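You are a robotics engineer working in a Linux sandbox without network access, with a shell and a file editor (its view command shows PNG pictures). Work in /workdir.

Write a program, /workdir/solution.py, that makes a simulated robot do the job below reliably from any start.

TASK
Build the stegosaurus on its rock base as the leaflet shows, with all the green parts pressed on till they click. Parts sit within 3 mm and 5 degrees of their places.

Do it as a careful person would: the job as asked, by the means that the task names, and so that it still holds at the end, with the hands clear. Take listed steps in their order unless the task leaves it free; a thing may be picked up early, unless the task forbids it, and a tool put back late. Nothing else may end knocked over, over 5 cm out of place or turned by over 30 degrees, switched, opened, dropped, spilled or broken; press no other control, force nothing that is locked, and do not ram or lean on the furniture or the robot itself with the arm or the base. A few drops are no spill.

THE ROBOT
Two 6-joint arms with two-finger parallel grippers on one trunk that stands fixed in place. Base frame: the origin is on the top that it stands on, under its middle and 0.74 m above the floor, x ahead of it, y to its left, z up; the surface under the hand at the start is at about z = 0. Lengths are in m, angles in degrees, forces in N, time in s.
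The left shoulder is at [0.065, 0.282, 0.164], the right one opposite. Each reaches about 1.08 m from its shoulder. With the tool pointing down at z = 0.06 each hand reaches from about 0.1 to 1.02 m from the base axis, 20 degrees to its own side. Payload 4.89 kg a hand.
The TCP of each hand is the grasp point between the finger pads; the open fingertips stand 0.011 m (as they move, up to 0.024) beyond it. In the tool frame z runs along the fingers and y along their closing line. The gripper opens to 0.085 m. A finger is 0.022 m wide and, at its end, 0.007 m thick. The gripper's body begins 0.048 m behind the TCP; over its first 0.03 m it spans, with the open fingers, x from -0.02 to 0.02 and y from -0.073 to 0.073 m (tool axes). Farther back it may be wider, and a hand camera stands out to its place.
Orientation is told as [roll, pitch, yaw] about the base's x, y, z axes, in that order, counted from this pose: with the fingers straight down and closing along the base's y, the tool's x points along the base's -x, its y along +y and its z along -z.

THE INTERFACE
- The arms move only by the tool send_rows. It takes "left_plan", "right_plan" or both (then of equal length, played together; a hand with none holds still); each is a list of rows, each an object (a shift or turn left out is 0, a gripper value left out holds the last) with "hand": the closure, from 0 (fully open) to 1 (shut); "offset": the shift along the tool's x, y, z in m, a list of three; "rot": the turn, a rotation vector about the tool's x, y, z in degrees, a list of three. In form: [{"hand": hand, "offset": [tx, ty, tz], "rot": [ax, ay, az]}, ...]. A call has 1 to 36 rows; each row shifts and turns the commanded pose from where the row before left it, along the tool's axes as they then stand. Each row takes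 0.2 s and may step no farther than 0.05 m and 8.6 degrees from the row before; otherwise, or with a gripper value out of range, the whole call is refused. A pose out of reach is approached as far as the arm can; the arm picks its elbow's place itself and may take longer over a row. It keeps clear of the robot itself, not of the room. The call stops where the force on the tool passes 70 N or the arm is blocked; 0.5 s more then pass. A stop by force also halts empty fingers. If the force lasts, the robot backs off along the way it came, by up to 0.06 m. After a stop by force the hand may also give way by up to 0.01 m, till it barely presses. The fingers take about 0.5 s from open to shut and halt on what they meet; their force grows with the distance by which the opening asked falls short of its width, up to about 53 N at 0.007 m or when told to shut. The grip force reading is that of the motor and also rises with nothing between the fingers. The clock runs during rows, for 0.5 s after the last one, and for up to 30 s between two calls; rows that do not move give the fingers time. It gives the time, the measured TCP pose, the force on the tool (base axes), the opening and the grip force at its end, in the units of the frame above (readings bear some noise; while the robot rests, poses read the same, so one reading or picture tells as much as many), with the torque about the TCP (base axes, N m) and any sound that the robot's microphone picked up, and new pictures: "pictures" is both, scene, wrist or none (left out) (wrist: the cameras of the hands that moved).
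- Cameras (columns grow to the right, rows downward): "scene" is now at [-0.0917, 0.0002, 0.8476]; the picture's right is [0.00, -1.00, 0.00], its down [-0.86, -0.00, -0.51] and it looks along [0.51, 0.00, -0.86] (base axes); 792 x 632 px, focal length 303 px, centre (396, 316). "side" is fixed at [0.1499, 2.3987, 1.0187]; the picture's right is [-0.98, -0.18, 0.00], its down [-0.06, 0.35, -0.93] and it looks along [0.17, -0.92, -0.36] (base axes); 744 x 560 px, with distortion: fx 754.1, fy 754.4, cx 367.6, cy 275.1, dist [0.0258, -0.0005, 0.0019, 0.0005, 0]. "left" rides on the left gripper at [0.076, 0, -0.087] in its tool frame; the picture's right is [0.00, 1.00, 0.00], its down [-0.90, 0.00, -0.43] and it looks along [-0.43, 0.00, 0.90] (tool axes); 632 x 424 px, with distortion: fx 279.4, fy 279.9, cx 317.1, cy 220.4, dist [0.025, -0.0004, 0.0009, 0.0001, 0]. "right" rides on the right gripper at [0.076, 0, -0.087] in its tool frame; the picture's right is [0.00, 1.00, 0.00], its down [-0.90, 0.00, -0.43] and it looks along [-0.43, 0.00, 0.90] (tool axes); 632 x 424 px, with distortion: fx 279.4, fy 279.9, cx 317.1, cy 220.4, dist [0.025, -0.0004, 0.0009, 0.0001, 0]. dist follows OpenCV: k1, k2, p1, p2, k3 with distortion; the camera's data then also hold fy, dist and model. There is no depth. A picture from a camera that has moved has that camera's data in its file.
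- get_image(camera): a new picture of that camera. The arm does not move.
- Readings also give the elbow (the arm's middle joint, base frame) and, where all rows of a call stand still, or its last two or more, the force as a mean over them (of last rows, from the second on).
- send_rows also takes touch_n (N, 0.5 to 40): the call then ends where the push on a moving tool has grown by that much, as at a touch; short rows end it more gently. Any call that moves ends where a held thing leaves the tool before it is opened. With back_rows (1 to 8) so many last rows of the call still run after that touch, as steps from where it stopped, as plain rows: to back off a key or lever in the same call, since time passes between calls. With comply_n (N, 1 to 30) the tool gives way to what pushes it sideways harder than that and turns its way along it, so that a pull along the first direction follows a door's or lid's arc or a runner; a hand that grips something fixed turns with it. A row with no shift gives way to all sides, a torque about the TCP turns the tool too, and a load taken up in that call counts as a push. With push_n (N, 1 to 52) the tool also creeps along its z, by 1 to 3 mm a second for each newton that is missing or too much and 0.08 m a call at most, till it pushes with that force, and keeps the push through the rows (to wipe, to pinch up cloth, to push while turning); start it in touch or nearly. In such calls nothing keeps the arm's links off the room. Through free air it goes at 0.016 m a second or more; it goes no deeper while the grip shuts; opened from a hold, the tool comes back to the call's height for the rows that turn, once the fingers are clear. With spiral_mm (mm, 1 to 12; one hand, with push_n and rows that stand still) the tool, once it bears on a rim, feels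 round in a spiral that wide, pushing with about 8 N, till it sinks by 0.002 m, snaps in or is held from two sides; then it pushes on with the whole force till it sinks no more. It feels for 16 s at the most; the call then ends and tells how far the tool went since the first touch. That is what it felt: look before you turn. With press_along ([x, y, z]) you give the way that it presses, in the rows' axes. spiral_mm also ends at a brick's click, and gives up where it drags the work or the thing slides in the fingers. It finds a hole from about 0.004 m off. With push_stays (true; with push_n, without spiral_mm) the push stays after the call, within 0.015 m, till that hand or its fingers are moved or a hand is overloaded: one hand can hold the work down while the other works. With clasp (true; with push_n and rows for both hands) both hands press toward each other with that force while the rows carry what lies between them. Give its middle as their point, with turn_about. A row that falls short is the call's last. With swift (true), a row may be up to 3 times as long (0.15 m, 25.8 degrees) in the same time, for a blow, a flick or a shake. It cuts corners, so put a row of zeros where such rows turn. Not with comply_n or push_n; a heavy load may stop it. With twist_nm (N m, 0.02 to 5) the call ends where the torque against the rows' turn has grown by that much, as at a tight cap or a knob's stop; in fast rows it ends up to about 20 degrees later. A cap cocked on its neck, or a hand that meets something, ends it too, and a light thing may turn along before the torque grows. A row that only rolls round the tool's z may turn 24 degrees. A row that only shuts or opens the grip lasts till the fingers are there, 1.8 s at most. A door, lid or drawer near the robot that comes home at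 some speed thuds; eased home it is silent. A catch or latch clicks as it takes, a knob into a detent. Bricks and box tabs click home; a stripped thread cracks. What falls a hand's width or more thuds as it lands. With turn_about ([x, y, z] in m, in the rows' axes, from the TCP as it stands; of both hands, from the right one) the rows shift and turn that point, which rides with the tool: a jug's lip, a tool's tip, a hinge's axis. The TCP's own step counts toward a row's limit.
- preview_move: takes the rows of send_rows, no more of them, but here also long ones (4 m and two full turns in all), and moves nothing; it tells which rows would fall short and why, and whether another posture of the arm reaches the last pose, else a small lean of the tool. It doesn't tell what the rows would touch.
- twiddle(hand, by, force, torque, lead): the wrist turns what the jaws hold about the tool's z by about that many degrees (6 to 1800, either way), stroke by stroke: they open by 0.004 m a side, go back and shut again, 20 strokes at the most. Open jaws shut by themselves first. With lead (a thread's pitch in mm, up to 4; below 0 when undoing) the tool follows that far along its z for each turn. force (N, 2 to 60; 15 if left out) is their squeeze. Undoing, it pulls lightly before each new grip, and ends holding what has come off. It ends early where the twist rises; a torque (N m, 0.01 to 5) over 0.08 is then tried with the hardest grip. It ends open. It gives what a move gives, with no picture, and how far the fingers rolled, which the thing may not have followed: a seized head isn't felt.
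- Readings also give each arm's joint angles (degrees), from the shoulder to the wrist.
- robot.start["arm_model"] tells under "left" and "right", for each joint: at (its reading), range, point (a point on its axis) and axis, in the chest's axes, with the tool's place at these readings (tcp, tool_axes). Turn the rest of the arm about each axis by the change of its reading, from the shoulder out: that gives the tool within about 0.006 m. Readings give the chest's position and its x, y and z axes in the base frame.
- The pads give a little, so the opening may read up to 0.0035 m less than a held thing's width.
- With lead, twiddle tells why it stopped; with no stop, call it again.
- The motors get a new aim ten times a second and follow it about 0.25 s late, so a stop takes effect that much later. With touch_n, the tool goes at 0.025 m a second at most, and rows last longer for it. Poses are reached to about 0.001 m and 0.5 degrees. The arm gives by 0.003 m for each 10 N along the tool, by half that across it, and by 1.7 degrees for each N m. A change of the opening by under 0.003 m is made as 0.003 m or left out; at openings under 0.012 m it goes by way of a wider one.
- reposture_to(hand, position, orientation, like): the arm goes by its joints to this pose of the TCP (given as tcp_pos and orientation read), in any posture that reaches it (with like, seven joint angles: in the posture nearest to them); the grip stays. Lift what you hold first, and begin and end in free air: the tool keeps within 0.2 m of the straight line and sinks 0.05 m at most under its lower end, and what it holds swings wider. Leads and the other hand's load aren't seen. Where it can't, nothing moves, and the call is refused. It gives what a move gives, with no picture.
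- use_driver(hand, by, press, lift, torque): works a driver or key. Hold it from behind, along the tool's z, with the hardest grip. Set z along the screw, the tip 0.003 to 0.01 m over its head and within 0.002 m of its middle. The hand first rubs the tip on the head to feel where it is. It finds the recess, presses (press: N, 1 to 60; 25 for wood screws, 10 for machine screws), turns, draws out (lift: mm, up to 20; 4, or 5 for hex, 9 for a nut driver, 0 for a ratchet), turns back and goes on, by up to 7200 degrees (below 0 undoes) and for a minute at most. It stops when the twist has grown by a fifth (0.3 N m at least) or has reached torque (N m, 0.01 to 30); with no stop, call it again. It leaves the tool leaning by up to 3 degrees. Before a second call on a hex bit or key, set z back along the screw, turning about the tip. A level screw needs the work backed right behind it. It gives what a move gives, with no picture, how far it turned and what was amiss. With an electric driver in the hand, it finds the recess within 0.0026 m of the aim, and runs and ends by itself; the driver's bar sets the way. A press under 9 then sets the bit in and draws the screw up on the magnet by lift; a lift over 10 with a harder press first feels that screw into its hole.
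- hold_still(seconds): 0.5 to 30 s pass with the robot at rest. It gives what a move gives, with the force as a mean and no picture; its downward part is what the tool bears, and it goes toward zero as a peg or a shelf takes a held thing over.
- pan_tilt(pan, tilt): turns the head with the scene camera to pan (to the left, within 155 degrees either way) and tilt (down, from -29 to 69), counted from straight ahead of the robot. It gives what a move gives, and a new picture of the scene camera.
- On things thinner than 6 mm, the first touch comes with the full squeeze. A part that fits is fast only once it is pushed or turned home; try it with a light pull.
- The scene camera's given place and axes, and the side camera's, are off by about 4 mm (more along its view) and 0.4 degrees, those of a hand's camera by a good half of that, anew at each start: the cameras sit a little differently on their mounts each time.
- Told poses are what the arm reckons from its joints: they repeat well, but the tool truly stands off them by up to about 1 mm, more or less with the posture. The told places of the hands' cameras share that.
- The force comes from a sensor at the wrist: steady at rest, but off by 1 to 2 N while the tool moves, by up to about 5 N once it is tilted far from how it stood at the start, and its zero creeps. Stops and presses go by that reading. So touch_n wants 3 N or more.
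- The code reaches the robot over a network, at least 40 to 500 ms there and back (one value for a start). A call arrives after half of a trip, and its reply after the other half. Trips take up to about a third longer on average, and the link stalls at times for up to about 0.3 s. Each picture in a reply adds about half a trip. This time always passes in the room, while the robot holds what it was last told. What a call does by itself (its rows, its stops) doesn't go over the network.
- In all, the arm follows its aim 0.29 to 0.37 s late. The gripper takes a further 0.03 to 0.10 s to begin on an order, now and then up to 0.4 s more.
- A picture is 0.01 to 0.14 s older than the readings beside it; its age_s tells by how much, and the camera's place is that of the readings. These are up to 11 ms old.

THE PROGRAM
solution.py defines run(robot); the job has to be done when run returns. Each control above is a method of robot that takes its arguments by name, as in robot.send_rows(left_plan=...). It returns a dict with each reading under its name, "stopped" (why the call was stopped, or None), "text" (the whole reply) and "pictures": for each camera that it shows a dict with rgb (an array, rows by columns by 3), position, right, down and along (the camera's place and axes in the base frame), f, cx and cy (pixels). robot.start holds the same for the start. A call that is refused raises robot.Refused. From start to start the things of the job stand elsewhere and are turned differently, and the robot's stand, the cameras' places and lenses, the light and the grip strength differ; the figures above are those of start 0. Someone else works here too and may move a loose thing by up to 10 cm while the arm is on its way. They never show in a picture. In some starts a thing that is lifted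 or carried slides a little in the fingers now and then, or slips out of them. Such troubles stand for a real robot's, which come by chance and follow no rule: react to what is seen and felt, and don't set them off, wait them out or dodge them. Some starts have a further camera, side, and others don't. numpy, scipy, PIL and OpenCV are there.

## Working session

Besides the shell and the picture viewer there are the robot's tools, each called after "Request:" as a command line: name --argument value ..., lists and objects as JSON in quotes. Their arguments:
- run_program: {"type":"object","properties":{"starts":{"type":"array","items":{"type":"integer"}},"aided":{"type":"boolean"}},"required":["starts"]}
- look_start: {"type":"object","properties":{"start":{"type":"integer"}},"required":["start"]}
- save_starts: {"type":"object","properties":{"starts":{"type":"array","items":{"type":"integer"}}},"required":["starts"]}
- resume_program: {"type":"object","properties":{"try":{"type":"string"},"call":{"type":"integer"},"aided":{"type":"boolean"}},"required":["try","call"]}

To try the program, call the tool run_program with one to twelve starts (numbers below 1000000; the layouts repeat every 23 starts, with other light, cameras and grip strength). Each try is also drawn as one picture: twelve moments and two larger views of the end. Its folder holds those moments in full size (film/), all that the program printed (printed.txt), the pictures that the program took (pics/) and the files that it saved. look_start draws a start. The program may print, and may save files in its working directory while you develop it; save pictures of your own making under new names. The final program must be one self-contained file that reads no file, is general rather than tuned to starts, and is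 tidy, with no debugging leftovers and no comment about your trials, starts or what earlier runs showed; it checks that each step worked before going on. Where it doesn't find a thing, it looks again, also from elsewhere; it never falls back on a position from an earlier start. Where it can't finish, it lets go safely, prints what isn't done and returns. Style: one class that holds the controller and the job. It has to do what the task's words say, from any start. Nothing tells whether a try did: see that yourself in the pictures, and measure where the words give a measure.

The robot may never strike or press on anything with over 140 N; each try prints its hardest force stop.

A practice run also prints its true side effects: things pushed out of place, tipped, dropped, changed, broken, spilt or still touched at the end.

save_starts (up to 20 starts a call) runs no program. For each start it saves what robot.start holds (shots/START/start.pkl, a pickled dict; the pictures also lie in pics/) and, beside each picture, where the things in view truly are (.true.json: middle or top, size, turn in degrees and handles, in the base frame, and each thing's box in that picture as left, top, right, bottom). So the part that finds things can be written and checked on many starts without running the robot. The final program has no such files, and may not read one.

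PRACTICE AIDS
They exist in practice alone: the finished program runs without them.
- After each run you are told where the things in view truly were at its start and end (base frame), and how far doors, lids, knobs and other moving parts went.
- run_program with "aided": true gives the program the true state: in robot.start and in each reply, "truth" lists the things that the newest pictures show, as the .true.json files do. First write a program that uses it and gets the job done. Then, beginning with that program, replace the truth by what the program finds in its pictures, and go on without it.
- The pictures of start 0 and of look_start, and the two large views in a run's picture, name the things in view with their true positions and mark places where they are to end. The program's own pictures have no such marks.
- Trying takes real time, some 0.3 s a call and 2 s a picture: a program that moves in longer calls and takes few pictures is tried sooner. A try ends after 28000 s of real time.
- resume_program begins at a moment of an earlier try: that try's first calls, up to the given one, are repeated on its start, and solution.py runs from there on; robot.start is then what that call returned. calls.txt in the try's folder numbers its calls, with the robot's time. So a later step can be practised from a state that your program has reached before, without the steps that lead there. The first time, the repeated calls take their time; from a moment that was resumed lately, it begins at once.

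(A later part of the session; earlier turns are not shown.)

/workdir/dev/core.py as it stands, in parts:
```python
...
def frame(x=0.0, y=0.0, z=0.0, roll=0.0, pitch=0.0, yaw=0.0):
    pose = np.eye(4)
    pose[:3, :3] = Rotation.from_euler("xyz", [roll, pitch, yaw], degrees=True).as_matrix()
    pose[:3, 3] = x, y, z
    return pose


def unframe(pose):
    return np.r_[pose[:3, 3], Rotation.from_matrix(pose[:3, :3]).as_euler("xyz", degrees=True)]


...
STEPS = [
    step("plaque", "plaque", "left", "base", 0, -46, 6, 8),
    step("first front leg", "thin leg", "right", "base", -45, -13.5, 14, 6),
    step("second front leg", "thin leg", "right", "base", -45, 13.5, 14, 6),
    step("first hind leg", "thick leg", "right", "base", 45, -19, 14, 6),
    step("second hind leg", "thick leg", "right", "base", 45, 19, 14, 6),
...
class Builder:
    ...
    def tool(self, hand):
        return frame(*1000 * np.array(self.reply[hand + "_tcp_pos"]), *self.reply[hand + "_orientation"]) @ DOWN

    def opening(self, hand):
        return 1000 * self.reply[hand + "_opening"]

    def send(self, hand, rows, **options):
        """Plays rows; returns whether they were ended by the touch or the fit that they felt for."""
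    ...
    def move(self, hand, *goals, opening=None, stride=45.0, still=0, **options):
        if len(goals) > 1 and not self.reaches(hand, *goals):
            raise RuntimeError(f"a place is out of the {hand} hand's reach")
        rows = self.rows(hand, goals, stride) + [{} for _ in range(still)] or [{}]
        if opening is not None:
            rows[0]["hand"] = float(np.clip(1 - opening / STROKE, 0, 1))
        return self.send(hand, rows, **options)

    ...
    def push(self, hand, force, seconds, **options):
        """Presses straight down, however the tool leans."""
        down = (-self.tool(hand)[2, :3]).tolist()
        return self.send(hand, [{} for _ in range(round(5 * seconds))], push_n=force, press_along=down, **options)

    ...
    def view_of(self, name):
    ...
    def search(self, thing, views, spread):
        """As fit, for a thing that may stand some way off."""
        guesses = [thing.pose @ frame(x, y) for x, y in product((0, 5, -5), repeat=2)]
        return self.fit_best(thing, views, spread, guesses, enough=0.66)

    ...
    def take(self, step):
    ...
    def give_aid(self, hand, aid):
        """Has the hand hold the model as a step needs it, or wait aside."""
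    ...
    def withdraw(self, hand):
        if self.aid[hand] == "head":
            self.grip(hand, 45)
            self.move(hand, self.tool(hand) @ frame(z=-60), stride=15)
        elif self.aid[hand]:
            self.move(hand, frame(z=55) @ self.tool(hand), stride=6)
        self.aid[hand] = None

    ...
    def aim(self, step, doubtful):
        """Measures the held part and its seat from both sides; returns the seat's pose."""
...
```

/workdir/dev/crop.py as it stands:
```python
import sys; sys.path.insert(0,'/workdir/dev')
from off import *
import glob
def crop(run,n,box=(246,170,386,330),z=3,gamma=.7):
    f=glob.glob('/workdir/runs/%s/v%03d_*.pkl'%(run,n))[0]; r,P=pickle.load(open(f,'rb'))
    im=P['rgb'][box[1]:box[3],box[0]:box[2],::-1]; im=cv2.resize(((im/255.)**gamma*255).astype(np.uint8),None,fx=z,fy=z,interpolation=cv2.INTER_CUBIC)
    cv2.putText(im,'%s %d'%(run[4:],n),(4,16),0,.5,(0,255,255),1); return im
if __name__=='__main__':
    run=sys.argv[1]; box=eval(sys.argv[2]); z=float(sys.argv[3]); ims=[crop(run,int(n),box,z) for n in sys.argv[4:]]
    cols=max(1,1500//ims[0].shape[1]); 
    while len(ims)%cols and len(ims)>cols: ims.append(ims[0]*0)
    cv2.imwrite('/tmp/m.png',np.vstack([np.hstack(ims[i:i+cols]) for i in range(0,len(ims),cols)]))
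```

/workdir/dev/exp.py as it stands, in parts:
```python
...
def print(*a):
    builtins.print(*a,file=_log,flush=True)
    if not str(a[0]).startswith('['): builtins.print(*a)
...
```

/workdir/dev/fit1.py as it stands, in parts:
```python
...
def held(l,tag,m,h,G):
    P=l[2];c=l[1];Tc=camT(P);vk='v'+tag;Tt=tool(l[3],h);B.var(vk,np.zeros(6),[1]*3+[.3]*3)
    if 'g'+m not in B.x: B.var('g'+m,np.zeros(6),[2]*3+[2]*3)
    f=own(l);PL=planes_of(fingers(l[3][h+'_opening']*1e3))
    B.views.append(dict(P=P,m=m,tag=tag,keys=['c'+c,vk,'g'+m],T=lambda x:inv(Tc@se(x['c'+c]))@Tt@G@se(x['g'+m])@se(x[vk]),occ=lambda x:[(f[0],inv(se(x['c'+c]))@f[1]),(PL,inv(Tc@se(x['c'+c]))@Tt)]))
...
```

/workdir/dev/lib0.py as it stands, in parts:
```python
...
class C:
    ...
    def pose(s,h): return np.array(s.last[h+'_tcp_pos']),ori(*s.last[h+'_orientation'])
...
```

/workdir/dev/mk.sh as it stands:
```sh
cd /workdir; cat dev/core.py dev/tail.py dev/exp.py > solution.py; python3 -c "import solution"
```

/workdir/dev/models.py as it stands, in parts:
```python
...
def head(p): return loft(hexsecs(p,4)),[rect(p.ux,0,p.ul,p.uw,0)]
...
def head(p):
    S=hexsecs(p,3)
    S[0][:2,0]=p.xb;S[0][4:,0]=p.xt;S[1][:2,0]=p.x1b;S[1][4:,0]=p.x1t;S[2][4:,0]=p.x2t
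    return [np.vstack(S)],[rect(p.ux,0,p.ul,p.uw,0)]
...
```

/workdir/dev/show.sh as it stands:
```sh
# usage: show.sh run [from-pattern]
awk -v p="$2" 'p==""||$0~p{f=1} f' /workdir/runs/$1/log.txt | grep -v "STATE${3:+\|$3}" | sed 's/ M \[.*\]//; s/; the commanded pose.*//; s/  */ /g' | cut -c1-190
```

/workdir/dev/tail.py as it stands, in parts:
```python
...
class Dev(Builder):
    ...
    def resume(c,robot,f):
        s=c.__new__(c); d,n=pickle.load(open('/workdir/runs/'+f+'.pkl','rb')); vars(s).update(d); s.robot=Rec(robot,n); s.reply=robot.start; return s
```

```bash
cd /workdir; sh dev/show.sh 028_start6 "===== front orange" "agree" | head -52; echo; sh dev/show.sh 028_start3 "===== head" "agree\|stock" | head -60
```

```text
[284 587] ===== front orange plate
[289 597] best neck 0.75 [485.46 -73.43 73.89 0.12 0.32 81.77] d [ 0.16 -0.19 -1.01 0.11 0.21 0.05]
[295 606] best rack 0.70 [584.57 280.95 1.89 -0.45 0.24 -94.03] d [ 0.1 0.26 0.23 -0.15 0.07 0.34]
[296 606] grasp (-30, 19) gap -12.2
[297 612] fit orange plate 0.80 [546.84 183.8 6.9 0.2 0.02 86.32] d [0.54 0.33 0.78 0.14 0. 0.49] 
[299 615] TEXT left stopped in row 3 (left hand): the force on the tool changed by as much as was asked
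[300 616] closed left w 5 open 18.8 off [-19.14 -1.12 -31.05 -0.04 -0.2 -0.41]
front orange plate, attempt 1: the fingers did not get hold of the orange plate
[312 638] best neck 0.75 [484.96 -73.08 73.99 0.22 0.52 83.64] d [0.27 0.54 0.1 0.09 0.2 1.87]
[318 647] best rack 0.68 [584.57 280.74 1.69 -0.53 0.43 -93.98] d [ 0.21 0.01 -0.2 -0.08 0.19 0.05]
[319 647] grasp (0, 19) gap 7.3
[320 652] fit orange plate 0.91 [556.8 333.47 6.63 0.09 -0.07 85.96] d [ 0.08 0.02 -0.13 0.09 -0.04 -0.01] 
[323 658] closed left w 5 open 4.7 off [ 0.34 -0.15 -0.28 -0.1 0.1 -0.14]
[327 665] fit orange plate held 0.98 [ -0.41 -0.07 38.47 179.99 -0.48 0.3 ] d [-0.02 0.13 -0.01 -0.2 0.45 -0.16] 
[327 665] best back 0.87 [492.97 -1.84 75.46 -0.06 -0.04 83.6 ] d [ 0.69 -0.06 1.46 -0.06 -0.04 -0.04]
[330 674] push left 6 [ 0.11 -0.09 0.19 0.19 -0.22 0.1 ] F [-1.0, 0.1, 5.5] open 4.7
[331 676] push left 1 [ 0.3 -0.07 0.19 0.19 -0.22 0.1 ] F [0.3, -0.9, 1.0] open 4.7
[334 681] best back 0.84 [492.46 -1.85 76.75 0.07 0.5 83.2 ] d [-0.07 0.5 1.29 0.14 0.54 -0.4 ]
[334 681] fit orange plate 0.93 [489.04 -39.78 97.54 -0. -0.01 83.42] d [-0.07 -1.1 0.54 -0. -0.01 0.21] 
[334 681] ===== red plate
[336 685] best rack 0.72 [584.38 280.63 1.76 -0.64 0.42 -93.74] d [ 0.12 -0.18 0.07 -0.11 -0.01 0.23]
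[337 685] grasp (0, 19) gap 7.6
[338 690] fit red plate 0.89 [613.63 279.27 5.74 0.09 0.34 86.15] d [ 0.01 0.03 0.01 0.05 -0. -0.12] 
[341 695] closed left w 5 open 4.7 off [ 0.33 -0.38 0.12 0.2 -0.3 -0.35]
[345 702] fit red plate held 0.99 [ -0.74 0.05 38. -179.87 0.19 -0.7 ] d [-0.53 0.44 0.06 0.24 -0.23 1.05] 
[345 702] best back 0.88 [493.05 -1.75 74.77 -0.03 -0.03 83.58] d [ 0.19 -0.58 -1.98 -0.11 -0.53 0.38]
[348 712] push left 6 [-0.32 -0.6 9.33 0.04 0.11 0.02] F [-1.2, 0.3, 4.8] open 4.7
[349 715] TEXT left the left tool went since the first touch: [0.0004, 0.0, -0.0095] | stopped in row 3 (left hand): it sank and bears again, or is held from two sides
[349 715] spiral left 8 [-0.38 -0.96 -0.06 -0.36 0.22 -0.48] F [-0.1, -0.3, 0.3] open 4.7
[350 717] push left 1 [-0.38 -0.96 -0.06 -0.36 0.22 -0.48] F [-0.6, 0.1, 2.5] open 4.7
[353 722] best back 0.81 [493.57 -1.7 75.63 0.06 0.06 83.17] d [ 0.11 -0.51 0.86 0.1 0.1 -0.41]
[353 722] fit red plate 0.96 [493.94 -2.04 101.47 0.07 -0.02 82.36] d [-0.3 -0.4 0.47 0.07 -0.02 -0.82] 
[353 722] ===== hind orange plate
[355 727] best rack 0.72 [583.88 280.94 1.94 -0.78 0.42 -93.66] d [-0.28 -0.52 0.17 -0.14 -0. 0.08]
[356 727] grasp (-30, 19) gap -13.7
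[357 732] fit orange plate 0.82 [546.76 183.5 6.25 0.19 0.19 86.28] d [0.33 0.14 0.28 0. 0.04 0.35] 
[359 735] TEXT left stopped in row 3 (left hand): the force on the tool changed by as much as was asked
[360 736] closed left w 5 open 18.4 off [-19.88 -0.72 -31.48 -0.06 -0. 0.41]
hind orange plate, attempt 1: the fingers did not get hold of the orange plate
[372 758] best neck 0.74 [484.84 -71.52 73.47 0.07 0.1 83.83] d [ 0.63 0.37 -0.53 0.07 0.1 0.66]
[378 767] best rack 0.76 [583.92 280.98 1.73 -0.68 0.44 -93.6 ] d [-0.04 0.04 -0.21 0.1 0.02 0.06]
[379 767] grasp (-30, 14) gap -12.7
[380 772] fit orange plate 0.81 [546.71 184.04 6.67 0.21 0.2 86.45] d [ 0.8 0.43 0.99 0.13 -0.01 0.49] 
[382 775] TEXT left stopped in row 3 (left hand): the force on the tool changed by as much as was asked
[383 777] closed left w 5 open 13.7 off [-18.91 -0.54 -32.94 -0.13 -0.1 0.13]
hind orange plate, attempt 2: the fingers did not get hold of the orange plate
[395 799] best neck 0.77 [484.77 -71.89 73.37 0.12 0.26 83.56] d [-0.38 0.04 -0.1 0.05 0.16 -0.27]
[401 808] best rack 0.78 [583.77 281.1 1.97 -0.73 0.26 -93.54] d [-0.11 -0.17 0.24 -0.05 -0.18 0.06]
[402 808] grasp (-30, 14) gap -13.3
[403 814] fit orange plate 0.85 [546.83 183.43 6.33 0.06 0.31 86.29] d [0.17 0.1 0.07 0.02 0.03 0.37] 
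[405 817] TEXT left stopped in row 3 (left hand): the force on the tool changed by as much as was asked
[406 819] closed left w 5 open 13.7 off [-19.09 0.68 -32.54 0.14 -0. 0.08]

[257 472] ===== head
[262 480] best back 0.87 [533.9 -70.4 73.54 0.06 -0.01 96.79] d [-1.24 0.55 -0.46 0.06 -0.01 -0.39]
[264 484] push left 8 [527.9 -23.3 127.7 0. -15.1 -83.2] F [-1.2, 0.0, 7.5] open 0.0
[265 487] push left 50 [528. -23.3 127.6 0.2 -15.5 -83.2] F [-10.4, 4.1, 48.5] open 0.0
[268 491] grasp (0, 38) gap 177.0
[269 493] fit head 0.74 [ 341.36 -448.43 0.14 0.22 -0.01 115.32] d [ 0.15 0.19 0.16 0.13 -0.01 -0.08] 
[272 497] closed right w 24 open 23.9 off [-0.27 -0.23 -0.59 -0.1 -0.4 0.02]
[276 504] fit head held 0.86 [ -4.98 -0.11 27.33 179.25 -0.05 179.73] d [ 0.44 -0.3 0.07 -0.86 -0.34 0.26] 
[276 504] best neck 0.88 [ 543.6 -141.02 74.85 0.05 0.12 96.66] d [-0.27 -1.28 0.85 0.05 0.12 -0.13]
[279 510] push right 6 [ 0.51 -0.02 5.39 0.35 -0.16 0.02] F [0.0, 2.5, 5.9] open 23.9
[280 515] TEXT right the right tool went since the first touch: [0.0002, 0.0005, -0.0006] | stopped in row 3 (right hand): it sank and bears again, or is held from two sides
[280 515] spiral right 8 [ 0.59 -0.32 4.82 0.56 0.64 -0.58] F [-0.7, -0.8, 2.4] open 23.9
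[281 518] push right 18 [ 0.43 -0.39 4.03 0.56 0.54 -0.48] F [-4.0, -1.5, 16.4] open 23.9
[282 520] push right 1 [ 0.49 -0.36 4.82 0.46 0.64 -0.58] F [0.4, -0.1, 1.7] open 23.9
[287 528] push right 8 [ 553.3 -218.9 110.1 -0. -0.1 96.7] F [-2.5, -1.5, 9.1] open 0.0
[288 530] push right 1 [ 553.2 -218.9 110.2 0.1 0. 96.7] F [-0.4, -0.8, 1.4] open 0.0
[290 533] best neck 0.95 [ 543.81 -141.45 74.91 0.07 0.12 96.57] d [-0.45 -0.16 0.06 0.01 0. -0.09]
[290 533] fit head 0.23 [ 552.08 -213.67 79.2 0.03 -0.01 98.22] d [ 0.31 0.04 0.2 0.03 -0.01 1.65] 
[291 535] best neck 0.89 [ 544. -141.38 74.9 0.04 0.12 96.65] d [ 0.04 -0.19 -0.01 -0.02 -0. 0.08]
[291 535] fit head 0.29 [ 552.53 -213.62 79. 0.05 0.02 96.36] d [ 0.26 -0.11 0. 0.05 0.02 -0.28] 
[295 542] push right 8 [ 552.5 -215.2 110.2 0. 0. 96.7] F [-2.1, -1.0, 6.7] open 0.0
[296 544] push right 1 [ 552.4 -215.2 110.5 0. 0. 96.7] F [-0.7, -0.6, 0.7] open 0.0
[298 547] best neck 0.92 [ 544.1 -141.59 74.88 0.09 0.11 96.36] d [-0.21 -0.08 -0.03 0.05 -0.01 -0.28]
[298 547] fit head 0.22 [ 552.23 -214.03 79.21 0. -0.01 97.55] d [ 0.11 -0.05 0.21 0. -0.01 1.19] 
[299 548] best neck 0.92 [ 544.34 -141.31 75.28 0.07 0.17 96.47] d [ 0.25 -0.26 0.4 -0.02 0.06 0.11]
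[299 548] fit head 0.31 [ 552.8 -213.4 79.03 0.06 0.03 96.68] d [ 0.42 -0.28 0.03 0.06 0.03 0.21] 
[303 555] push right 8 [ 553.3 -222.5 110.3 -0.1 -0.1 96.7] F [-1.4, -1.1, 7.2] open 0.0
[304 558] push right 1 [ 553.1 -222.5 110.5 0. 0. 96.7] F [0.1, -0.8, 1.3] open 0.0
[306 560] best neck 0.89 [ 544.11 -141.78 75.3 0.07 0.17 96.2 ] d [-0.44 0.27 0.02 0. -0. -0.27]
[306 560] fit head 0.25 [ 551.71 -214.27 79.03 0.04 0.03 95.42] d [ 0.11 0.27 0.03 0.04 0.03 -0.77] 
[307 562] best neck 0.88 [ 544.56 -141.79 75.21 0.07 0.15 96.58] d [-0.06 -0.44 -0.09 -0. -0.01 0.38]
[307 562] fit head 0.31 [ 553.06 -214.13 79.03 0.06 0.05 96.22] d [ 0.16 -0.15 0.03 0.06 0.05 -0.36] 
head, attempt 1: the head is not on its seat
[314 574] STANDUP
[320 586] STRAY head [ 554.5 -227.97 89. ] 0.18 [ 551.54 -214.94 81.06 10.37 -0.12 97.67]
[326 602] STRAY head [ 521.5 -321.16 12. ] 0.73 [ 521.78 -337.21 -0.01 -0.01 0. -82.53]
[327 602] grasp (0, 38) gap 12.3
[329 610] fit head 0.75 [ 521.74 -337.2 0.02 -0.15 0.01 -82.59] d [-0.02 -0.03 0.03 -0.15 0.01 -0.06] 
[332 614] closed right w 24 open 23.9 off [ 0.26 -0.07 -0.61 -0.2 0.1 -0.09]
[337 622] best back 0.83 [534.73 -70.39 74.07 0.01 -0.12 96.74] d [ 1.06 1.59 0.07 0.01 -0.12 0.16]
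[339 627] push left 8 [529.7 -23.3 127.9 0. -15.1 -83.5] F [-1.4, 0.6, 7.3] open 0.0
[340 629] push left 50 [529.7 -23.1 127.8 0.3 -15.5 -83.5] F [-11.2, 5.5, 50.6] open 0.0
[343 634] fit head held 0.83 [ -5.54 -0.24 27.19 179.05 0.27 -179.74] d [ 0.23 -0.21 0.19 -0.6 -0.18 -0.17] 
[343 634] best neck 0.91 [ 544.34 -140.94 74.07 -0.02 -0.02 96.36] d [-0.2 -1.27 0.07 -0.02 -0.02 -0.38]
[346 641] push right 6 [ 0.13 -0.29 6.33 0.35 0.14 0.18] F [-0.5, -0.9, 5.5] open 23.9
[347 647] TEXT right the right tool went since the first touch: [-0.0009, -0.0006, -0.0009] | stopped in row 3 (right hand): it sank and bears again, or is held from two sides
[347 647] spiral right 8 [-0.16 0.61 5.51 -0.35 -0.67 0.68] F [1.2, 0.4, 2.6] open 23.9
[348 650] push right 18 [-0.04 -0.19 4.81 -0.55 -0.67 0.78] F [-0.5, -1.4, 15.9] open 23.9
[349 652] push right 1 [ 0.07 -0.01 5.61 -0.35 -0.67 0.78] F [0.8, -0.2, 2.1] open 23.9
[354 661] push right 8 [ 553.1 -218.1 110.2 -0.1 -0.2 96.4] F [-1.2, -1.3, 6.6] open 0.0
[355 663] push right 1 [ 553. -218.1 110.2 -0. -0.2 96.4] F [0.4, -0.6, 2.0] open 0.0
[357 666] best neck 0.93 [ 544.51 -141.48 74.12 0.01 -0.02 96.26] d [-0.56 -0.11 0.05 0.03 -0. -0.09]
[357 666] fit head 0.24 [ 552.36 -214.39 79.19 0. -0.01 97.88] d [-0.32 0.15 0.19 0. -0.01 1.61] 
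[358 668] best neck 0.90 [ 544.32 -141.71 74.16 -0.01 -0.02 96.37] d [-0.2 0.22 0.04 -0.02 -0. 0.11]
[358 668] fit head 0.35 [ 552.82 -213.95 78.99 0.06 0.03 96.04] d [ 0.26 -0.44 -0.01 0.06 0.03 -0.33] 
[362 674] push right 8 [ 553. -214.5 110.2 0. 0.3 96.4] F [-2.5, -0.9, 9.0] open 0.0
[363 677] push right 1 [ 552.9 -214.5 110.7 0. 0.3 96.4] F [0.2, -0.4, 0.3] open 0.0
[365 680] best neck 0.92 [ 544.64 -141.39 74.58 0.05 0.04 96.31] d [ 0.27 -0.36 0.42 0.06 0.05 -0.07]
[365 680] fit head 0.22 [ 552.56 -213.86 79.13 0.03 -0.01 97.66] d [ 0.1 0.09 0.13 0.03 -0.01 1.35] 
[366 681] best neck 0.91 [ 544.52 -141.74 74.73 0.01 0.05 96.39] d [-0.33 0.16 0.15 -0.04 0.02 0.08]
```

```bash
cd /workdir; grep -h "push right\|spiral right\|STRAY head\|heard\|head held\|attempt" runs/028_start3/log.txt | awk '$1>"[270"' | sed 's/  */ /g' | cut -c1-130 | grep -v "push right 1 \[ 55" | tail -72 | head -64; python3 dev/crop.py 028_start3 "(166,90,466,390)" 1.6 275 276 290 291 342 343
```

```text
[303 555] push right 8 [ 553.3 -222.5 110.3 -0.1 -0.1 96.7] F [-1.4, -1.1, 7.2] open 0.0
head, attempt 1: the head is not on its seat
[320 586] STRAY head [ 554.5 -227.97 89. ] 0.18 [ 551.54 -214.94 81.06 10.37 -0.12 97.67]
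[326 602] STRAY head [ 521.5 -321.16 12. ] 0.73 [ 521.78 -337.21 -0.01 -0.01 0. -82.53]
[343 634] fit head held 0.83 [ -5.54 -0.24 27.19 179.05 0.27 -179.74] d [ 0.23 -0.21 0.19 -0.6 -0.18 -0.17] 
[346 641] push right 6 [ 0.13 -0.29 6.33 0.35 0.14 0.18] F [-0.5, -0.9, 5.5] open 23.9
[347 647] spiral right 8 [-0.16 0.61 5.51 -0.35 -0.67 0.68] F [1.2, 0.4, 2.6] open 23.9
[348 650] push right 18 [-0.04 -0.19 4.81 -0.55 -0.67 0.78] F [-0.5, -1.4, 15.9] open 23.9
[349 652] push right 1 [ 0.07 -0.01 5.61 -0.35 -0.67 0.78] F [0.8, -0.2, 2.1] open 23.9
[354 661] push right 8 [ 553.1 -218.1 110.2 -0.1 -0.2 96.4] F [-1.2, -1.3, 6.6] open 0.0
[362 674] push right 8 [ 553. -214.5 110.2 0. 0.3 96.4] F [-2.5, -0.9, 9.0] open 0.0
[370 688] push right 8 [ 553.7 -223.5 110.2 0. -0.1 96.4] F [-1.5, -1.4, 7.4] open 0.0
head, attempt 2: the head is not on its seat
[387 719] STRAY head [ 554.58 -228.19 89. ] 0.18 [ 552.13 -214.9 79.84 9.66 1.92 96.98]
[393 734] STRAY head [ 605.65 -416.38 12. ] 0.87 [ 597.13 -409.34 16.95 127.72 -0.01 119.32]
[428 795] STRAY head [ 439.81 -239.27 10.21] 0.79 [ 440.8 -224.95 -0.17 -0.02 -0.03 89.63]
[445 824] fit head held 0.83 [ -5.55 -0.22 26.79 179.31 0.62 -179.69] d [ 0.96 0.29 -0.26 -0.65 -0.64 -0.14] 
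[448 831] push right 6 [-0.03 -0.18 6.08 0. 0.08 0.07] F [0.8, -0.4, 5.8] open 23.9
[449 836] spiral right 8 [-0.12 0.59 5.66 -0.29 -0.82 0.57] F [1.1, 0.2, 0.3] open 23.9
[450 839] push right 18 [-0.17 -0.34 4.77 -0.39 -0.92 0.67] F [-3.2, -1.7, 18.2] open 23.9
[451 841] push right 1 [-0.16 0.19 5.26 -0.29 -0.82 0.57] F [1.2, -1.1, 1.7] open 23.9
[456 850] push right 8 [ 553. -218.7 110.2 -0.2 0.2 96.4] F [-1.4, -0.8, 7.4] open 0.0
[464 863] push right 8 [ 553.3 -216. 110.2 -0.2 -0.3 96. ] F [-1.1, -0.7, 7.0] open 0.0
[472 877] push right 8 [ 554.1 -223.5 110.2 0.1 0.2 96.5] F [-1.5, -0.8, 6.7] open 0.0
head, attempt 3: the head is not on its seat
[489 908] STRAY head [ 554.83 -228.54 89. ] 0.18 [ 551.93 -215.19 80.25 9.62 -0.5 97.85]
[495 923] STRAY head [ 609.24 -389.5 12. ] 0.70 [ 605.56 -386.61 -0.03 0.04 0.02 132.8 ]
[512 952] fit head held 0.86 [ -3.88 -0.11 25.65 179.46 0.48 179.8 ] d [ 0.06 -0.01 0.53 -0.9 -0.46 0.18] 
[515 958] push right 6 [ 0.16 -0.05 6.13 -0.14 0.02 0.18] F [-0.1, -0.5, 5.8] open 23.9
[516 964] spiral right 8 [ 0.28 0.36 5.08 -0.64 -0.78 0.28] F [0.9, -0.1, 2.3] open 23.9
[517 966] push right 18 [ 0.09 -0.52 4.28 -0.64 -0.78 0.28] F [-3.5, -1.3, 18.5] open 23.9
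[518 969] push right 1 [ 0.09 -0.13 5.08 -0.64 -0.68 0.18] F [0.5, -0.9, 2.5] open 23.9
[523 977] push right 8 [ 553.2 -218.8 110.2 0.3 0.1 96.2] F [-2.1, -1.2, 9.3] open 0.0
[531 991] push right 8 [ 553.5 -216.6 110.3 0.2 -0.3 95.7] F [-1.9, -0.9, 7.0] open 0.0
[539 1004] push right 8 [ 553.8 -224.1 110.1 -0.2 0.1 95.7] F [-0.9, -0.6, 7.1] open 0.0
head, attempt 4: the head is not on its seat
[556 1036] STRAY head [ 554.5 -228.98 89. ] 0.18 [ 552.09 -214.18 81.56 7.79 -5.98 95.66]
[562 1052] STRAY head [ 540.33 -304.49 12. ] 0.85 [ 527.83 -300. 16.76 -127.73 -0.05 -172.51]
[595 1115] STRAY head [ 440.17 -240.01 10.12] 0.82 [ 442.29 -228.01 -0.12 -0.01 -0.02 89.56]
[612 1144] fit head held 0.85 [ -4.87 -0.14 26.96 179.38 -0.2 179.86] d [ 0.34 -0.39 0.04 -0.86 -0.22 -0.2 ] 
[615 1150] push right 6 [ 0.43 -0.2 5.82 0.08 -0. -0.15] F [-0.2, 0.0, 5.3] open 23.9
[616 1156] spiral right 8 [ 0.35 1.37 5.08 -0.62 -0.7 0.35] F [0.8, 2.0, 1.2] open 23.9
[617 1159] push right 18 [ 0.45 0.31 3.78 -0.92 -0.7 0.35] F [-0.4, -0.3, 18.3] open 23.9
[618 1161] push right 1 [ 0.52 0.49 5.07 -0.72 -0.6 0.35] F [1.6, 0.0, 0.4] open 23.9
[623 1169] push right 8 [ 553.6 -220.4 110.4 -0.1 -0.1 95.7] F [-1.2, -1.1, 7.9] open 0.0
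[631 1183] push right 8 [ 554.1 -217. 110.3 0.3 -0.1 95.7] F [-2.3, -1.3, 9.0] open 0.0
[639 1197] push right 8 [ 554.1 -224.6 110.2 -0.2 -0.1 95.7] F [-1.5, -1.6, 11.1] open 0.0
head, attempt 5: the head is not on its seat
[656 1228] STRAY head [ 555.22 -229.45 89. ] 0.17 [ 551.89 -214.26 81.29 11.65 -6.7 95.72]
[662 1243] STRAY head [ 505.54 -335.02 12. ] 0.85 [ 512.14 -345.25 11.31 88.93 2.63 -86.83]
[697 1305] STRAY head [ 441.6 -240.04 11.82] 0.82 [ 442.51 -225.75 -0.14 -0.02 -0.04 90.41]
[714 1334] fit head held 0.84 [ -5.07 -0.25 26.86 179.12 0.33 -179.68] d [ 0.62 -0.47 -0.07 -0.84 -0.52 -0.22] 
[717 1340] push right 6 [ 0.24 -0.06 5.97 -0.08 0.07 0.14] F [-0.3, -0.3, 7.1] open 23.9
[718 1346] spiral right 8 [ 0.4 1.34 5.47 -0.38 -1.03 0.05] F [1.0, 1.4, 0.7] open 23.9
[719 1349] push right 18 [ 0.08 0.03 4.57 -0.48 -1.03 0.15] F [-3.2, -0.9, 15.7] open 23.9
[720 1351] push right 1 [ 0.13 0.01 5.06 -0.48 -0.93 0.05] F [0.8, -0.6, 2.0] open 23.9
[725 1360] push right 8 [ 553.9 -220.4 110.3 -0.1 -0.1 95.6] F [-1.5, -1.5, 9.7] open 0.0
[733 1373] push right 8 [ 553.2 -216.6 111. 0. 0.1 95. ] F [0.5, -0.9, 0.6] open 0.0
[741 1387] push right 8 [ 554.3 -225.5 111.5 -0.1 -0.4 95.5] F [0.1, -0.8, 1.1] open 0.0
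head, attempt 6: the head is not on its seat
[758 1418] STRAY head [ 554.56 -229.89 89. ] 0.17 [ 552.1 -216.83 81.12 9.87 -0.01 97.02]
[764 1433] STRAY head [ 645.16 -356.8 12. ] 0.90 [ 642.59 -347.78 20.05 -179.98 -0. 127.69]
[797 1502] STRAY head [ 439.6 -240.43 10.1 ] 0.82 [ 442.51 -227.4 -0.18 -0.02 -0.04 89.93]
[814 1530] fit head held 0.85 [ -5.17 -0.13 26.09 179.34 0.67 179.91] d [ 0.18 -0.16 0.76 -0.69 -0.62 -0.04] 
```

View /tmp/m.png

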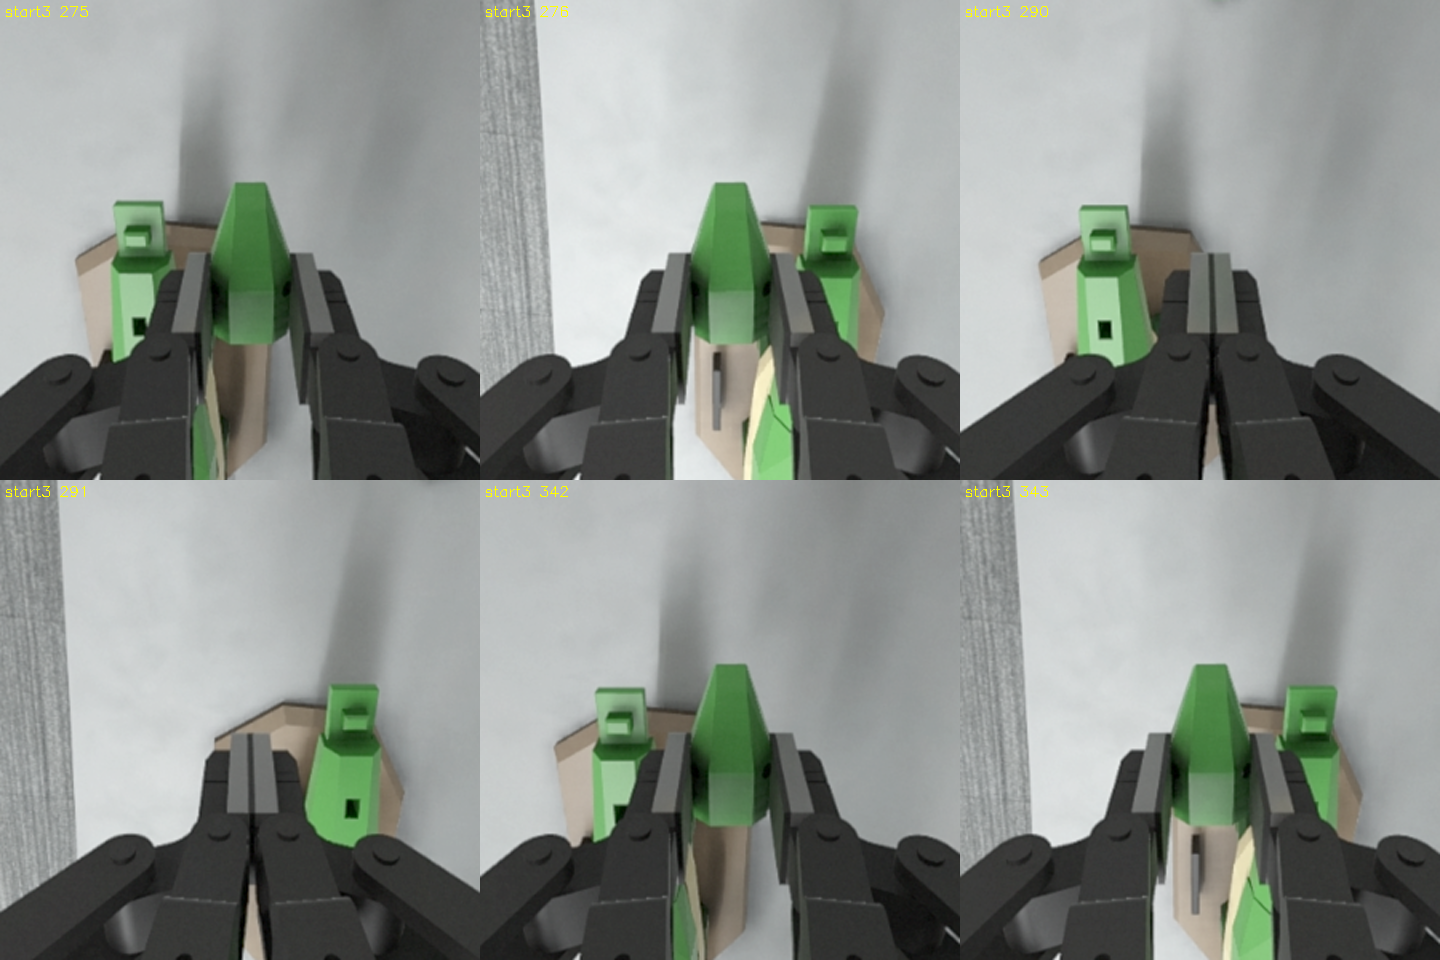

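```bash
cd /workdir; python3 - <<'E'
import re,glob,numpy as np
for f in sorted(glob.glob('runs/02[1-8]*/log.txt')):
    T=open(f).read()
    secs=[s for s in T.split('===== ')[1:] if s.startswith('head')]
    if not secs: continue
    s=secs[0]
    m=re.search(r'head held (\S+) \[(.*?)\]',s)
    if not m: continue
    s=s[m.start():]; s=s.split('attempt')[0]
    nz=re.search(r'neck\s+\S+ \[(.*?)\]',s)
    out='%s hz %s nz %s |'%(f[5:-8],m[2].split()[2],nz[1].split()[2] if nz else '?')
    for m in re.finditer(r'(push|spiral) right (\d+) \[(.*?)\] F \[(.*?)\]|(heard: \w+)|fit head\s+(\S+) \[(.*?)\]',s):
        if m[5]: out+=' SNAP'; continue
        if m[6]: out+=' [%s z%s]'%(m[6],m[7].split()[2]); break
        d=[float(x) for x in m[3].split()]; F=m[4].split(',')[2].strip()
        out+=' %s%s:%.1f(%s)'%(m[1][0],m[2],d[2],F)
    print(out)
E
```

```text
021_start0 hz 30.45 nz 74.82 | p6:4.9(5.9) s8:3.6(-0.8) SNAP p18:0.3(17.2) p1:0.4(1.5) [0.78 z80.39]
021_start12 hz 26.71 nz 71.48 | p6:-5.0(2.8) p26:-43.7(2.5) p1:-43.9(1.1) p8:94.7(0.1) p1:91.4(0.1)
022_start12 hz 26.98 nz 74.45 | p6:4.9(6.7) s8:3.8(-0.5) SNAP p18:-0.2(18.4) p1:0.1(-0.8) [0.88 z79.5]
022_start19 hz 26.74 nz 74.89 | p6:4.3(5.7) s8:3.6(-0.3) p18:2.2(20.1) p1:2.2(1.8) p8:126.2(7.6) SNAP p30:122.5(31.8) p1:122.8(1.6) [0.83 z79.54]
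022_start7 hz 25.68 nz 74.66 | p6:5.0(5.5) s8:4.3(-0.3) p18:2.4(17.0) p1:2.5(1.6) p8:126.7(6.7) SNAP p30:123.1(29.3) p1:123.4(1.9) [0.87 z79.71]
022_start8 hz 25.77 nz 74.14 | p6:4.7(5.2) s8:4.1(-0.4) p18:2.0(15.7) p1:2.2(1.6) p8:125.5(9.6) SNAP p30:122.7(30.0) p1:123.0(2.0) [0.85 z79.37]
025_start16 hz 26.36 nz 74.2 | p6:4.7(4.4) s8:3.8(0.0) SNAP p18:-0.4(18.6) p1:-0.2(2.4) [0.80 z79.65]
025_start19 hz 26.25 nz 74.37 | p6:7.1(4.8) s8:5.1(0.5) p18:3.2(17.9) p1:3.4(1.7) p8:126.3(7.7) SNAP p30:122.6(30.8) p1:123.1(1.7) [0.83 z79.37]
025_start20 hz 26.88 nz 74.57 | p6:4.7(5.5) s8:4.2(-0.3) p18:2.1(17.7) p1:2.2(1.5) p8:126.0(8.9) SNAP p30:122.7(30.3) p1:123.0(1.7) [0.84 z79.53]
025_start8 hz 26.69 nz 74.25 | p6:5.2(5.4) s8:4.4(-0.1) p18:2.6(17.3) p1:2.8(0.0) p8:125.7(8.1) SNAP p30:122.8(30.7) p1:123.2(2.5) [0.84 z79.18]
027_start0 hz 30.42 nz 75.3 | p6:4.1(6.0) s8:3.5(-0.4) SNAP p18:-0.8(19.1) p1:-0.7(1.5) [0.77 z79.7]
027_start17 hz 27.32 nz 74.34 | p6:5.3(5.6) s8:4.9(-0.8) p18:2.9(18.7) p1:3.0(1.4) p8:126.0(9.1) SNAP p30:122.5(30.5) p1:122.9(1.5) [0.85 z79.37]
027_start5 hz 27.96 nz 74.02 | p6:6.0(5.6) s8:5.5(-0.1) p18:3.7(16.8) p1:3.9(1.6) p8:127.8(8.0) p30:125.2(29.3) SNAP p40:122.5(41.8) p1:123.2(1.3) [0.80 z79.38]
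027_start8 hz 26.35 nz 74.14 | p6:6.6(7.0) s8:3.8(0.1) p18:1.9(16.9) p1:2.1(2.0) p8:125.4(7.1) SNAP p30:122.6(29.4) p1:122.9(1.7) [0.84 z79.3]
028_start15 hz 27.11 nz 73.47 | p6:6.2(5.3) s8:5.0(1.7) p18:4.3(18.2) p1:4.7(0.5) p8:127.5(9.0) p30:124.7(28.5) SNAP p40:122.0(39.7) p1:122.9(1.4) [0.83 z78.4]
028_start19 hz 27.46 nz 74.76 | p6:4.3(5.3) s8:3.6(1.0) p18:2.1(17.8) p1:2.3(1.7) p8:126.4(8.2) SNAP p30:122.5(30.1) p1:122.8(1.6) [0.82 z79.53]
028_start21 hz 27.17 nz 74.37 | p6:5.4(5.8) s8:4.8(0.2) p18:3.8(16.6) p1:4.0(1.9) p8:127.6(6.8) SNAP p30:122.8(25.6) p1:123.0(1.8) [0.86 z79.62]
028_start22 hz 26.76 nz 73.94 | p6:4.8(5.6) s8:4.1(-1.2) p18:2.0(18.8) p1:2.2(2.1) p8:125.4(7.5) SNAP p30:122.3(31.2) p1:122.7(2.0) [0.84 z78.69]
028_start3 hz 27.33 nz 74.85 | p6:5.4(5.9) s8:4.8(2.4) p18:4.0(16.4) p1:4.8(1.7) p8:110.1(9.1) p1:110.2(1.4) [0.23 z79.2]
028_start4 hz 26.34 nz 74.97 | p6:3.9(5.5) s8:2.9(0.9) SNAP p18:-1.2(16.3) p1:-1.1(1.3) [0.87 z79.63]
028_start6 hz 25.6 nz 74.79 | p6:4.5(5.7) s8:3.5(0.7) p18:2.0(19.7) p1:2.1(1.8) p8:126.3(7.6) SNAP p30:122.6(30.1) p1:123.0(2.0) [0.77 z79.29]
028_start9 hz 26.79 nz 74.36 | p6:4.4(6.6) s8:3.0(4.9) p1:3.0(2.1)
```

```bash
cd /workdir
cat > dev/hdr.py <<'E'
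import builtins
_log=open('log.txt','w')
def print(*a):
    builtins.print(*a,file=_log,flush=True)
    if not str(a[0]).startswith('['): builtins.print(*a)
E
cat dev/hdr.py > dev/exp.py; cat >> dev/exp.py <<'E'
def run(robot):
    b=Dev.resume(robot,'028_start3/head'); st=STEPS[9]; h='right'
    b.withdraw(h); b.give_aid('left',50); b.take(st); b.clicked=False
    seat=b.aim(st,False); b.seat=seat; part=b.held[h]
    def show(tag): print(tag,unframe(inv(seat)@b.tool(h)@part.pose),b.reply['right_wrist_force'],b.reply['right_ft_torque'],'open %.2f'%b.opening(h),b.reply['right_grasp_force'],b.clicked,b.robot.n)
    b.move(h,frame(z=8.5)@seat@inv(part.pose),stride=12,still=1,touch_n=5); show('above')
    for f in (2,6): b.push(h,f,2.8); show('p%d'%f)
    b.push(h,8,.6,spiral_mm=3); show('spiral')
    b.push(h,18,2); show('p18'); b.push(h,1,1.4); show('p1'); b.push(h,18,2); show('p18')
    for name,row in (('yaw',dict(rot=[0,0,1.5])),('pitch',dict(rot=[0,1.2,0])),('roll',dict(rot=[1.2,0,0])),('x',dict(offset=[.001,0,0])),('y',dict(offset=[0,.001,0]))):
        neg={k:[-x for x in v] for k,v in row.items()}
        if b.clicked: break
        b.send(h,[dict(r) for r in (row,{},neg,neg,{},row)*2]+[{},{}],push_n=18,turn_about=(part.pose[:3,3]/1000).tolist(),pictures='wrist'); b.view_of(h); show(name)
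    b.push(h,1,1.4); show('p1')
    for k in range(6):
        if b.clicked: break
        b.move(h,frame(z=-(6 if k==0 else 2))@b.tool(h),stride=1,still=3,pictures='wrist') if k==0 else b.send(h,[dict(offset=[0,0,.001])]*2+[{},{},{}],pictures='wrist')
        b.view_of(h); show('pos%d'%k)
    b.push(h,1,1.4); show('p1')
E
sh dev/mk.sh; rm -f log.txt
```

```text
(no output)
```

Request:
resume_program --try "028_start3" --call 257

```text
start 3: the program ran to its end; ended at 561 s after 40 calls; force stops 0; side effects: sg back is still touched; sg head is still touched; picture: runs/029_start3/film.png
truly, at the start (base frame, m): rock base middle [0.531, -0.068, 0.011], turned 97.0 degrees; model belly middle [0.527, -0.331, 0.016], turned 91.0 degrees; red back plate middle [0.557, 0.2, 0.03], turned 77.0 degrees; orange back plate middle [0.476, 0.117, 0.026], turned 77.0 degrees; orange back plate middle [0.51, 0.263, 0.026], turned 77.0 degrees; yellow back plate middle [0.546, 0.152, 0.023], turned 77.0 degrees; pink back plate middle [0.499, 0.214, 0.02], turned 77.0 degrees; yellow back plate middle [0.487, 0.165, 0.023], turned 77.0 degrees; pink back plate middle [0.569, 0.249, 0.02], turned 77.0 degrees; tail spike middle [0.522, 0.311, 0.024], turned 77.0 degrees; tail spike middle [0.58, 0.298, 0.024], turned 77.0 degrees; title plaque middle [0.534, 0.103, 0.018], turned 77.0 degrees; thin leg middle [0.656, -0.209, 0.022], turned 75.0 degrees; thin leg middle [0.641, -0.274, 0.022], turned 68.0 degrees; thick leg middle [0.591, -0.299, 0.022], turned 95.0 degrees; thick leg middle [0.53, -0.469, 0.022], turned 91.0 degrees
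truly, at the end (base frame, m): rock base middle [0.537, -0.069, 0.011], turned 97.0 degrees; model belly middle [0.536, -0.07, 0.066], turned 97.0 degrees; red back plate middle [0.557, 0.2, 0.03], turned 77.0 degrees; orange back plate middle [0.476, 0.117, 0.026], turned 77.0 degrees; orange back plate middle [0.51, 0.263, 0.026], turned 77.0 degrees; yellow back plate middle [0.546, 0.152, 0.023], turned 77.0 degrees; yellow back plate middle [0.488, 0.165, 0.023], turned 77.0 degrees; tail spike middle [0.522, 0.311, 0.024], turned 77.0 degrees; tail spike middle [0.58, 0.298, 0.024], turned 77.0 degrees; title plaque middle [0.58, -0.065, 0.019], turned 97.0 degrees; thin leg middle [0.527, -0.116, 0.036], turned 97.0 degrees; thin leg middle [0.554, -0.113, 0.036], turned 97.0 degrees; thick leg middle [0.549, -0.023, 0.036], turned 97.0 degrees; thick leg middle [0.511, -0.028, 0.036], turned 96.0 degrees; model back middle [0.536, -0.07, 0.093], turned 97.0 degrees; model neck middle [0.548, -0.175, 0.088], turned 96.0 degrees
above [-0.41  0.15  8.28 -0.06 -0.03 -0.19] [0.4, -0.3, -0.2] [0.04, 0.07, 0.02] open 23.90 50.1 False 278
p2 [ 0.4   0.22  6.2  -0.16 -0.23 -0.19] [1.0, 3.4, 2.0] [0.11, 0.02, 0.0] open 23.90 50.0 False 279
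p6 [ 0.3  -0.17  5.21 -0.16 -0.33 -0.19] [-0.2, 3.3, 5.4] [0.14, 0.01, 0.02] open 23.90 49.6 False 280
spiral [ 0.46 -0.26  4.43  0.34  0.57 -0.89] [-0.4, -0.2, 2.3] [0.08, 0.14, -0.02] open 23.90 49.8 False 281
p18 [ 0.34 -0.49  3.93  0.24  0.57 -0.79] [-3.9, -1.4, 16.2] [0.13, 0.21, 0.01] open 23.90 50.0 False 282
p1 [ 0.52 -0.21  4.42  0.24  0.67 -0.79] [0.2, -0.5, 1.5] [0.05, 0.04, 0.01] open 23.90 49.3 False 283
p18 [ 0.46 -0.3   3.63  0.24  0.57 -0.79] [-4.0, -2.4, 18.0] [0.17, 0.21, 0.04] open 23.90 49.8 False 284
yaw [ 0.32 -0.7   2.74 -0.06  0.37 -0.59] [-4.5, -1.8, 16.1] [0.1, 0.18, 0.06] open 23.90 49.8 False 285
pitch [ 0.26 -0.56  2.24  0.44  0.47 -0.59] [-5.0, -2.1, 18.2] [0.09, 0.11, 0.02] open 23.90 49.5 False 286
roll [ 0.18 -0.57  1.92  0.24  0.67 -0.79] [-4.2, -1.8, 18.9] [0.12, 0.22, 0.01] open 23.90 50.0 False 287
x [ 0.17 -0.67  1.82  0.24  0.67 -0.79] [-4.7, -2.2, 18.7] [0.13, 0.14, 0.01] open 23.90 49.4 False 288
y [ 0.15 -0.77  1.72  0.24  0.67 -0.79] [-4.7, -2.1, 18.6] [0.15, 0.12, 0.01] open 23.90 49.6 False 289
p1 [ 0.13 -0.57  1.81  0.25  0.77 -0.79] [0.5, -0.6, 1.1] [0.08, 0.05, -0.02] open 23.90 50.2 False 290
pos0 [ 0.08 -0.65  1.72  0.04  0.67 -0.79] [-1.4, -2.3, 15.3] [0.13, 0.08, -0.01] open 23.90 49.7 False 291
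pos1 [-0.05 -0.84  1.62  0.04  0.67 -0.79] [-2.2, -2.0, 19.9] [0.04, 0.17, 0.0] open 23.90 49.9 False 292
pos2 [-0.41 -1.    0.31  0.05  0.77 -0.79] [-3.5, -3.2, 22.1] [0.08, 0.1, 0.01] open 23.90 49.5 False 293
pos3 [-0.33 -1.11 -0.19  0.05  0.77 -0.69] [-4.0, -2.9, 24.6] [0.11, 0.16, 0.06] open 23.90 49.4 False 294
pos4 [-0.58 -1.17 -0.9   0.05  0.87 -0.49] [-5.0, -3.0, 29.7] [0.03, 0.19, 0.16] open 23.90 49.7 False 295
pos5 [-0.59 -1.26 -1.1   0.05  0.87 -0.39] [-5.7, -3.0, 32.2] [-0.02, 0.22, 0.23] open 23.90 49.4 False 296
p1 [-0.18 -0.22 -0.6   0.25  0.87 -0.59] [0.9, -0.6, -0.5] [-0.02, 0.01, 0.09] open 23.90 49.8 False 297
```

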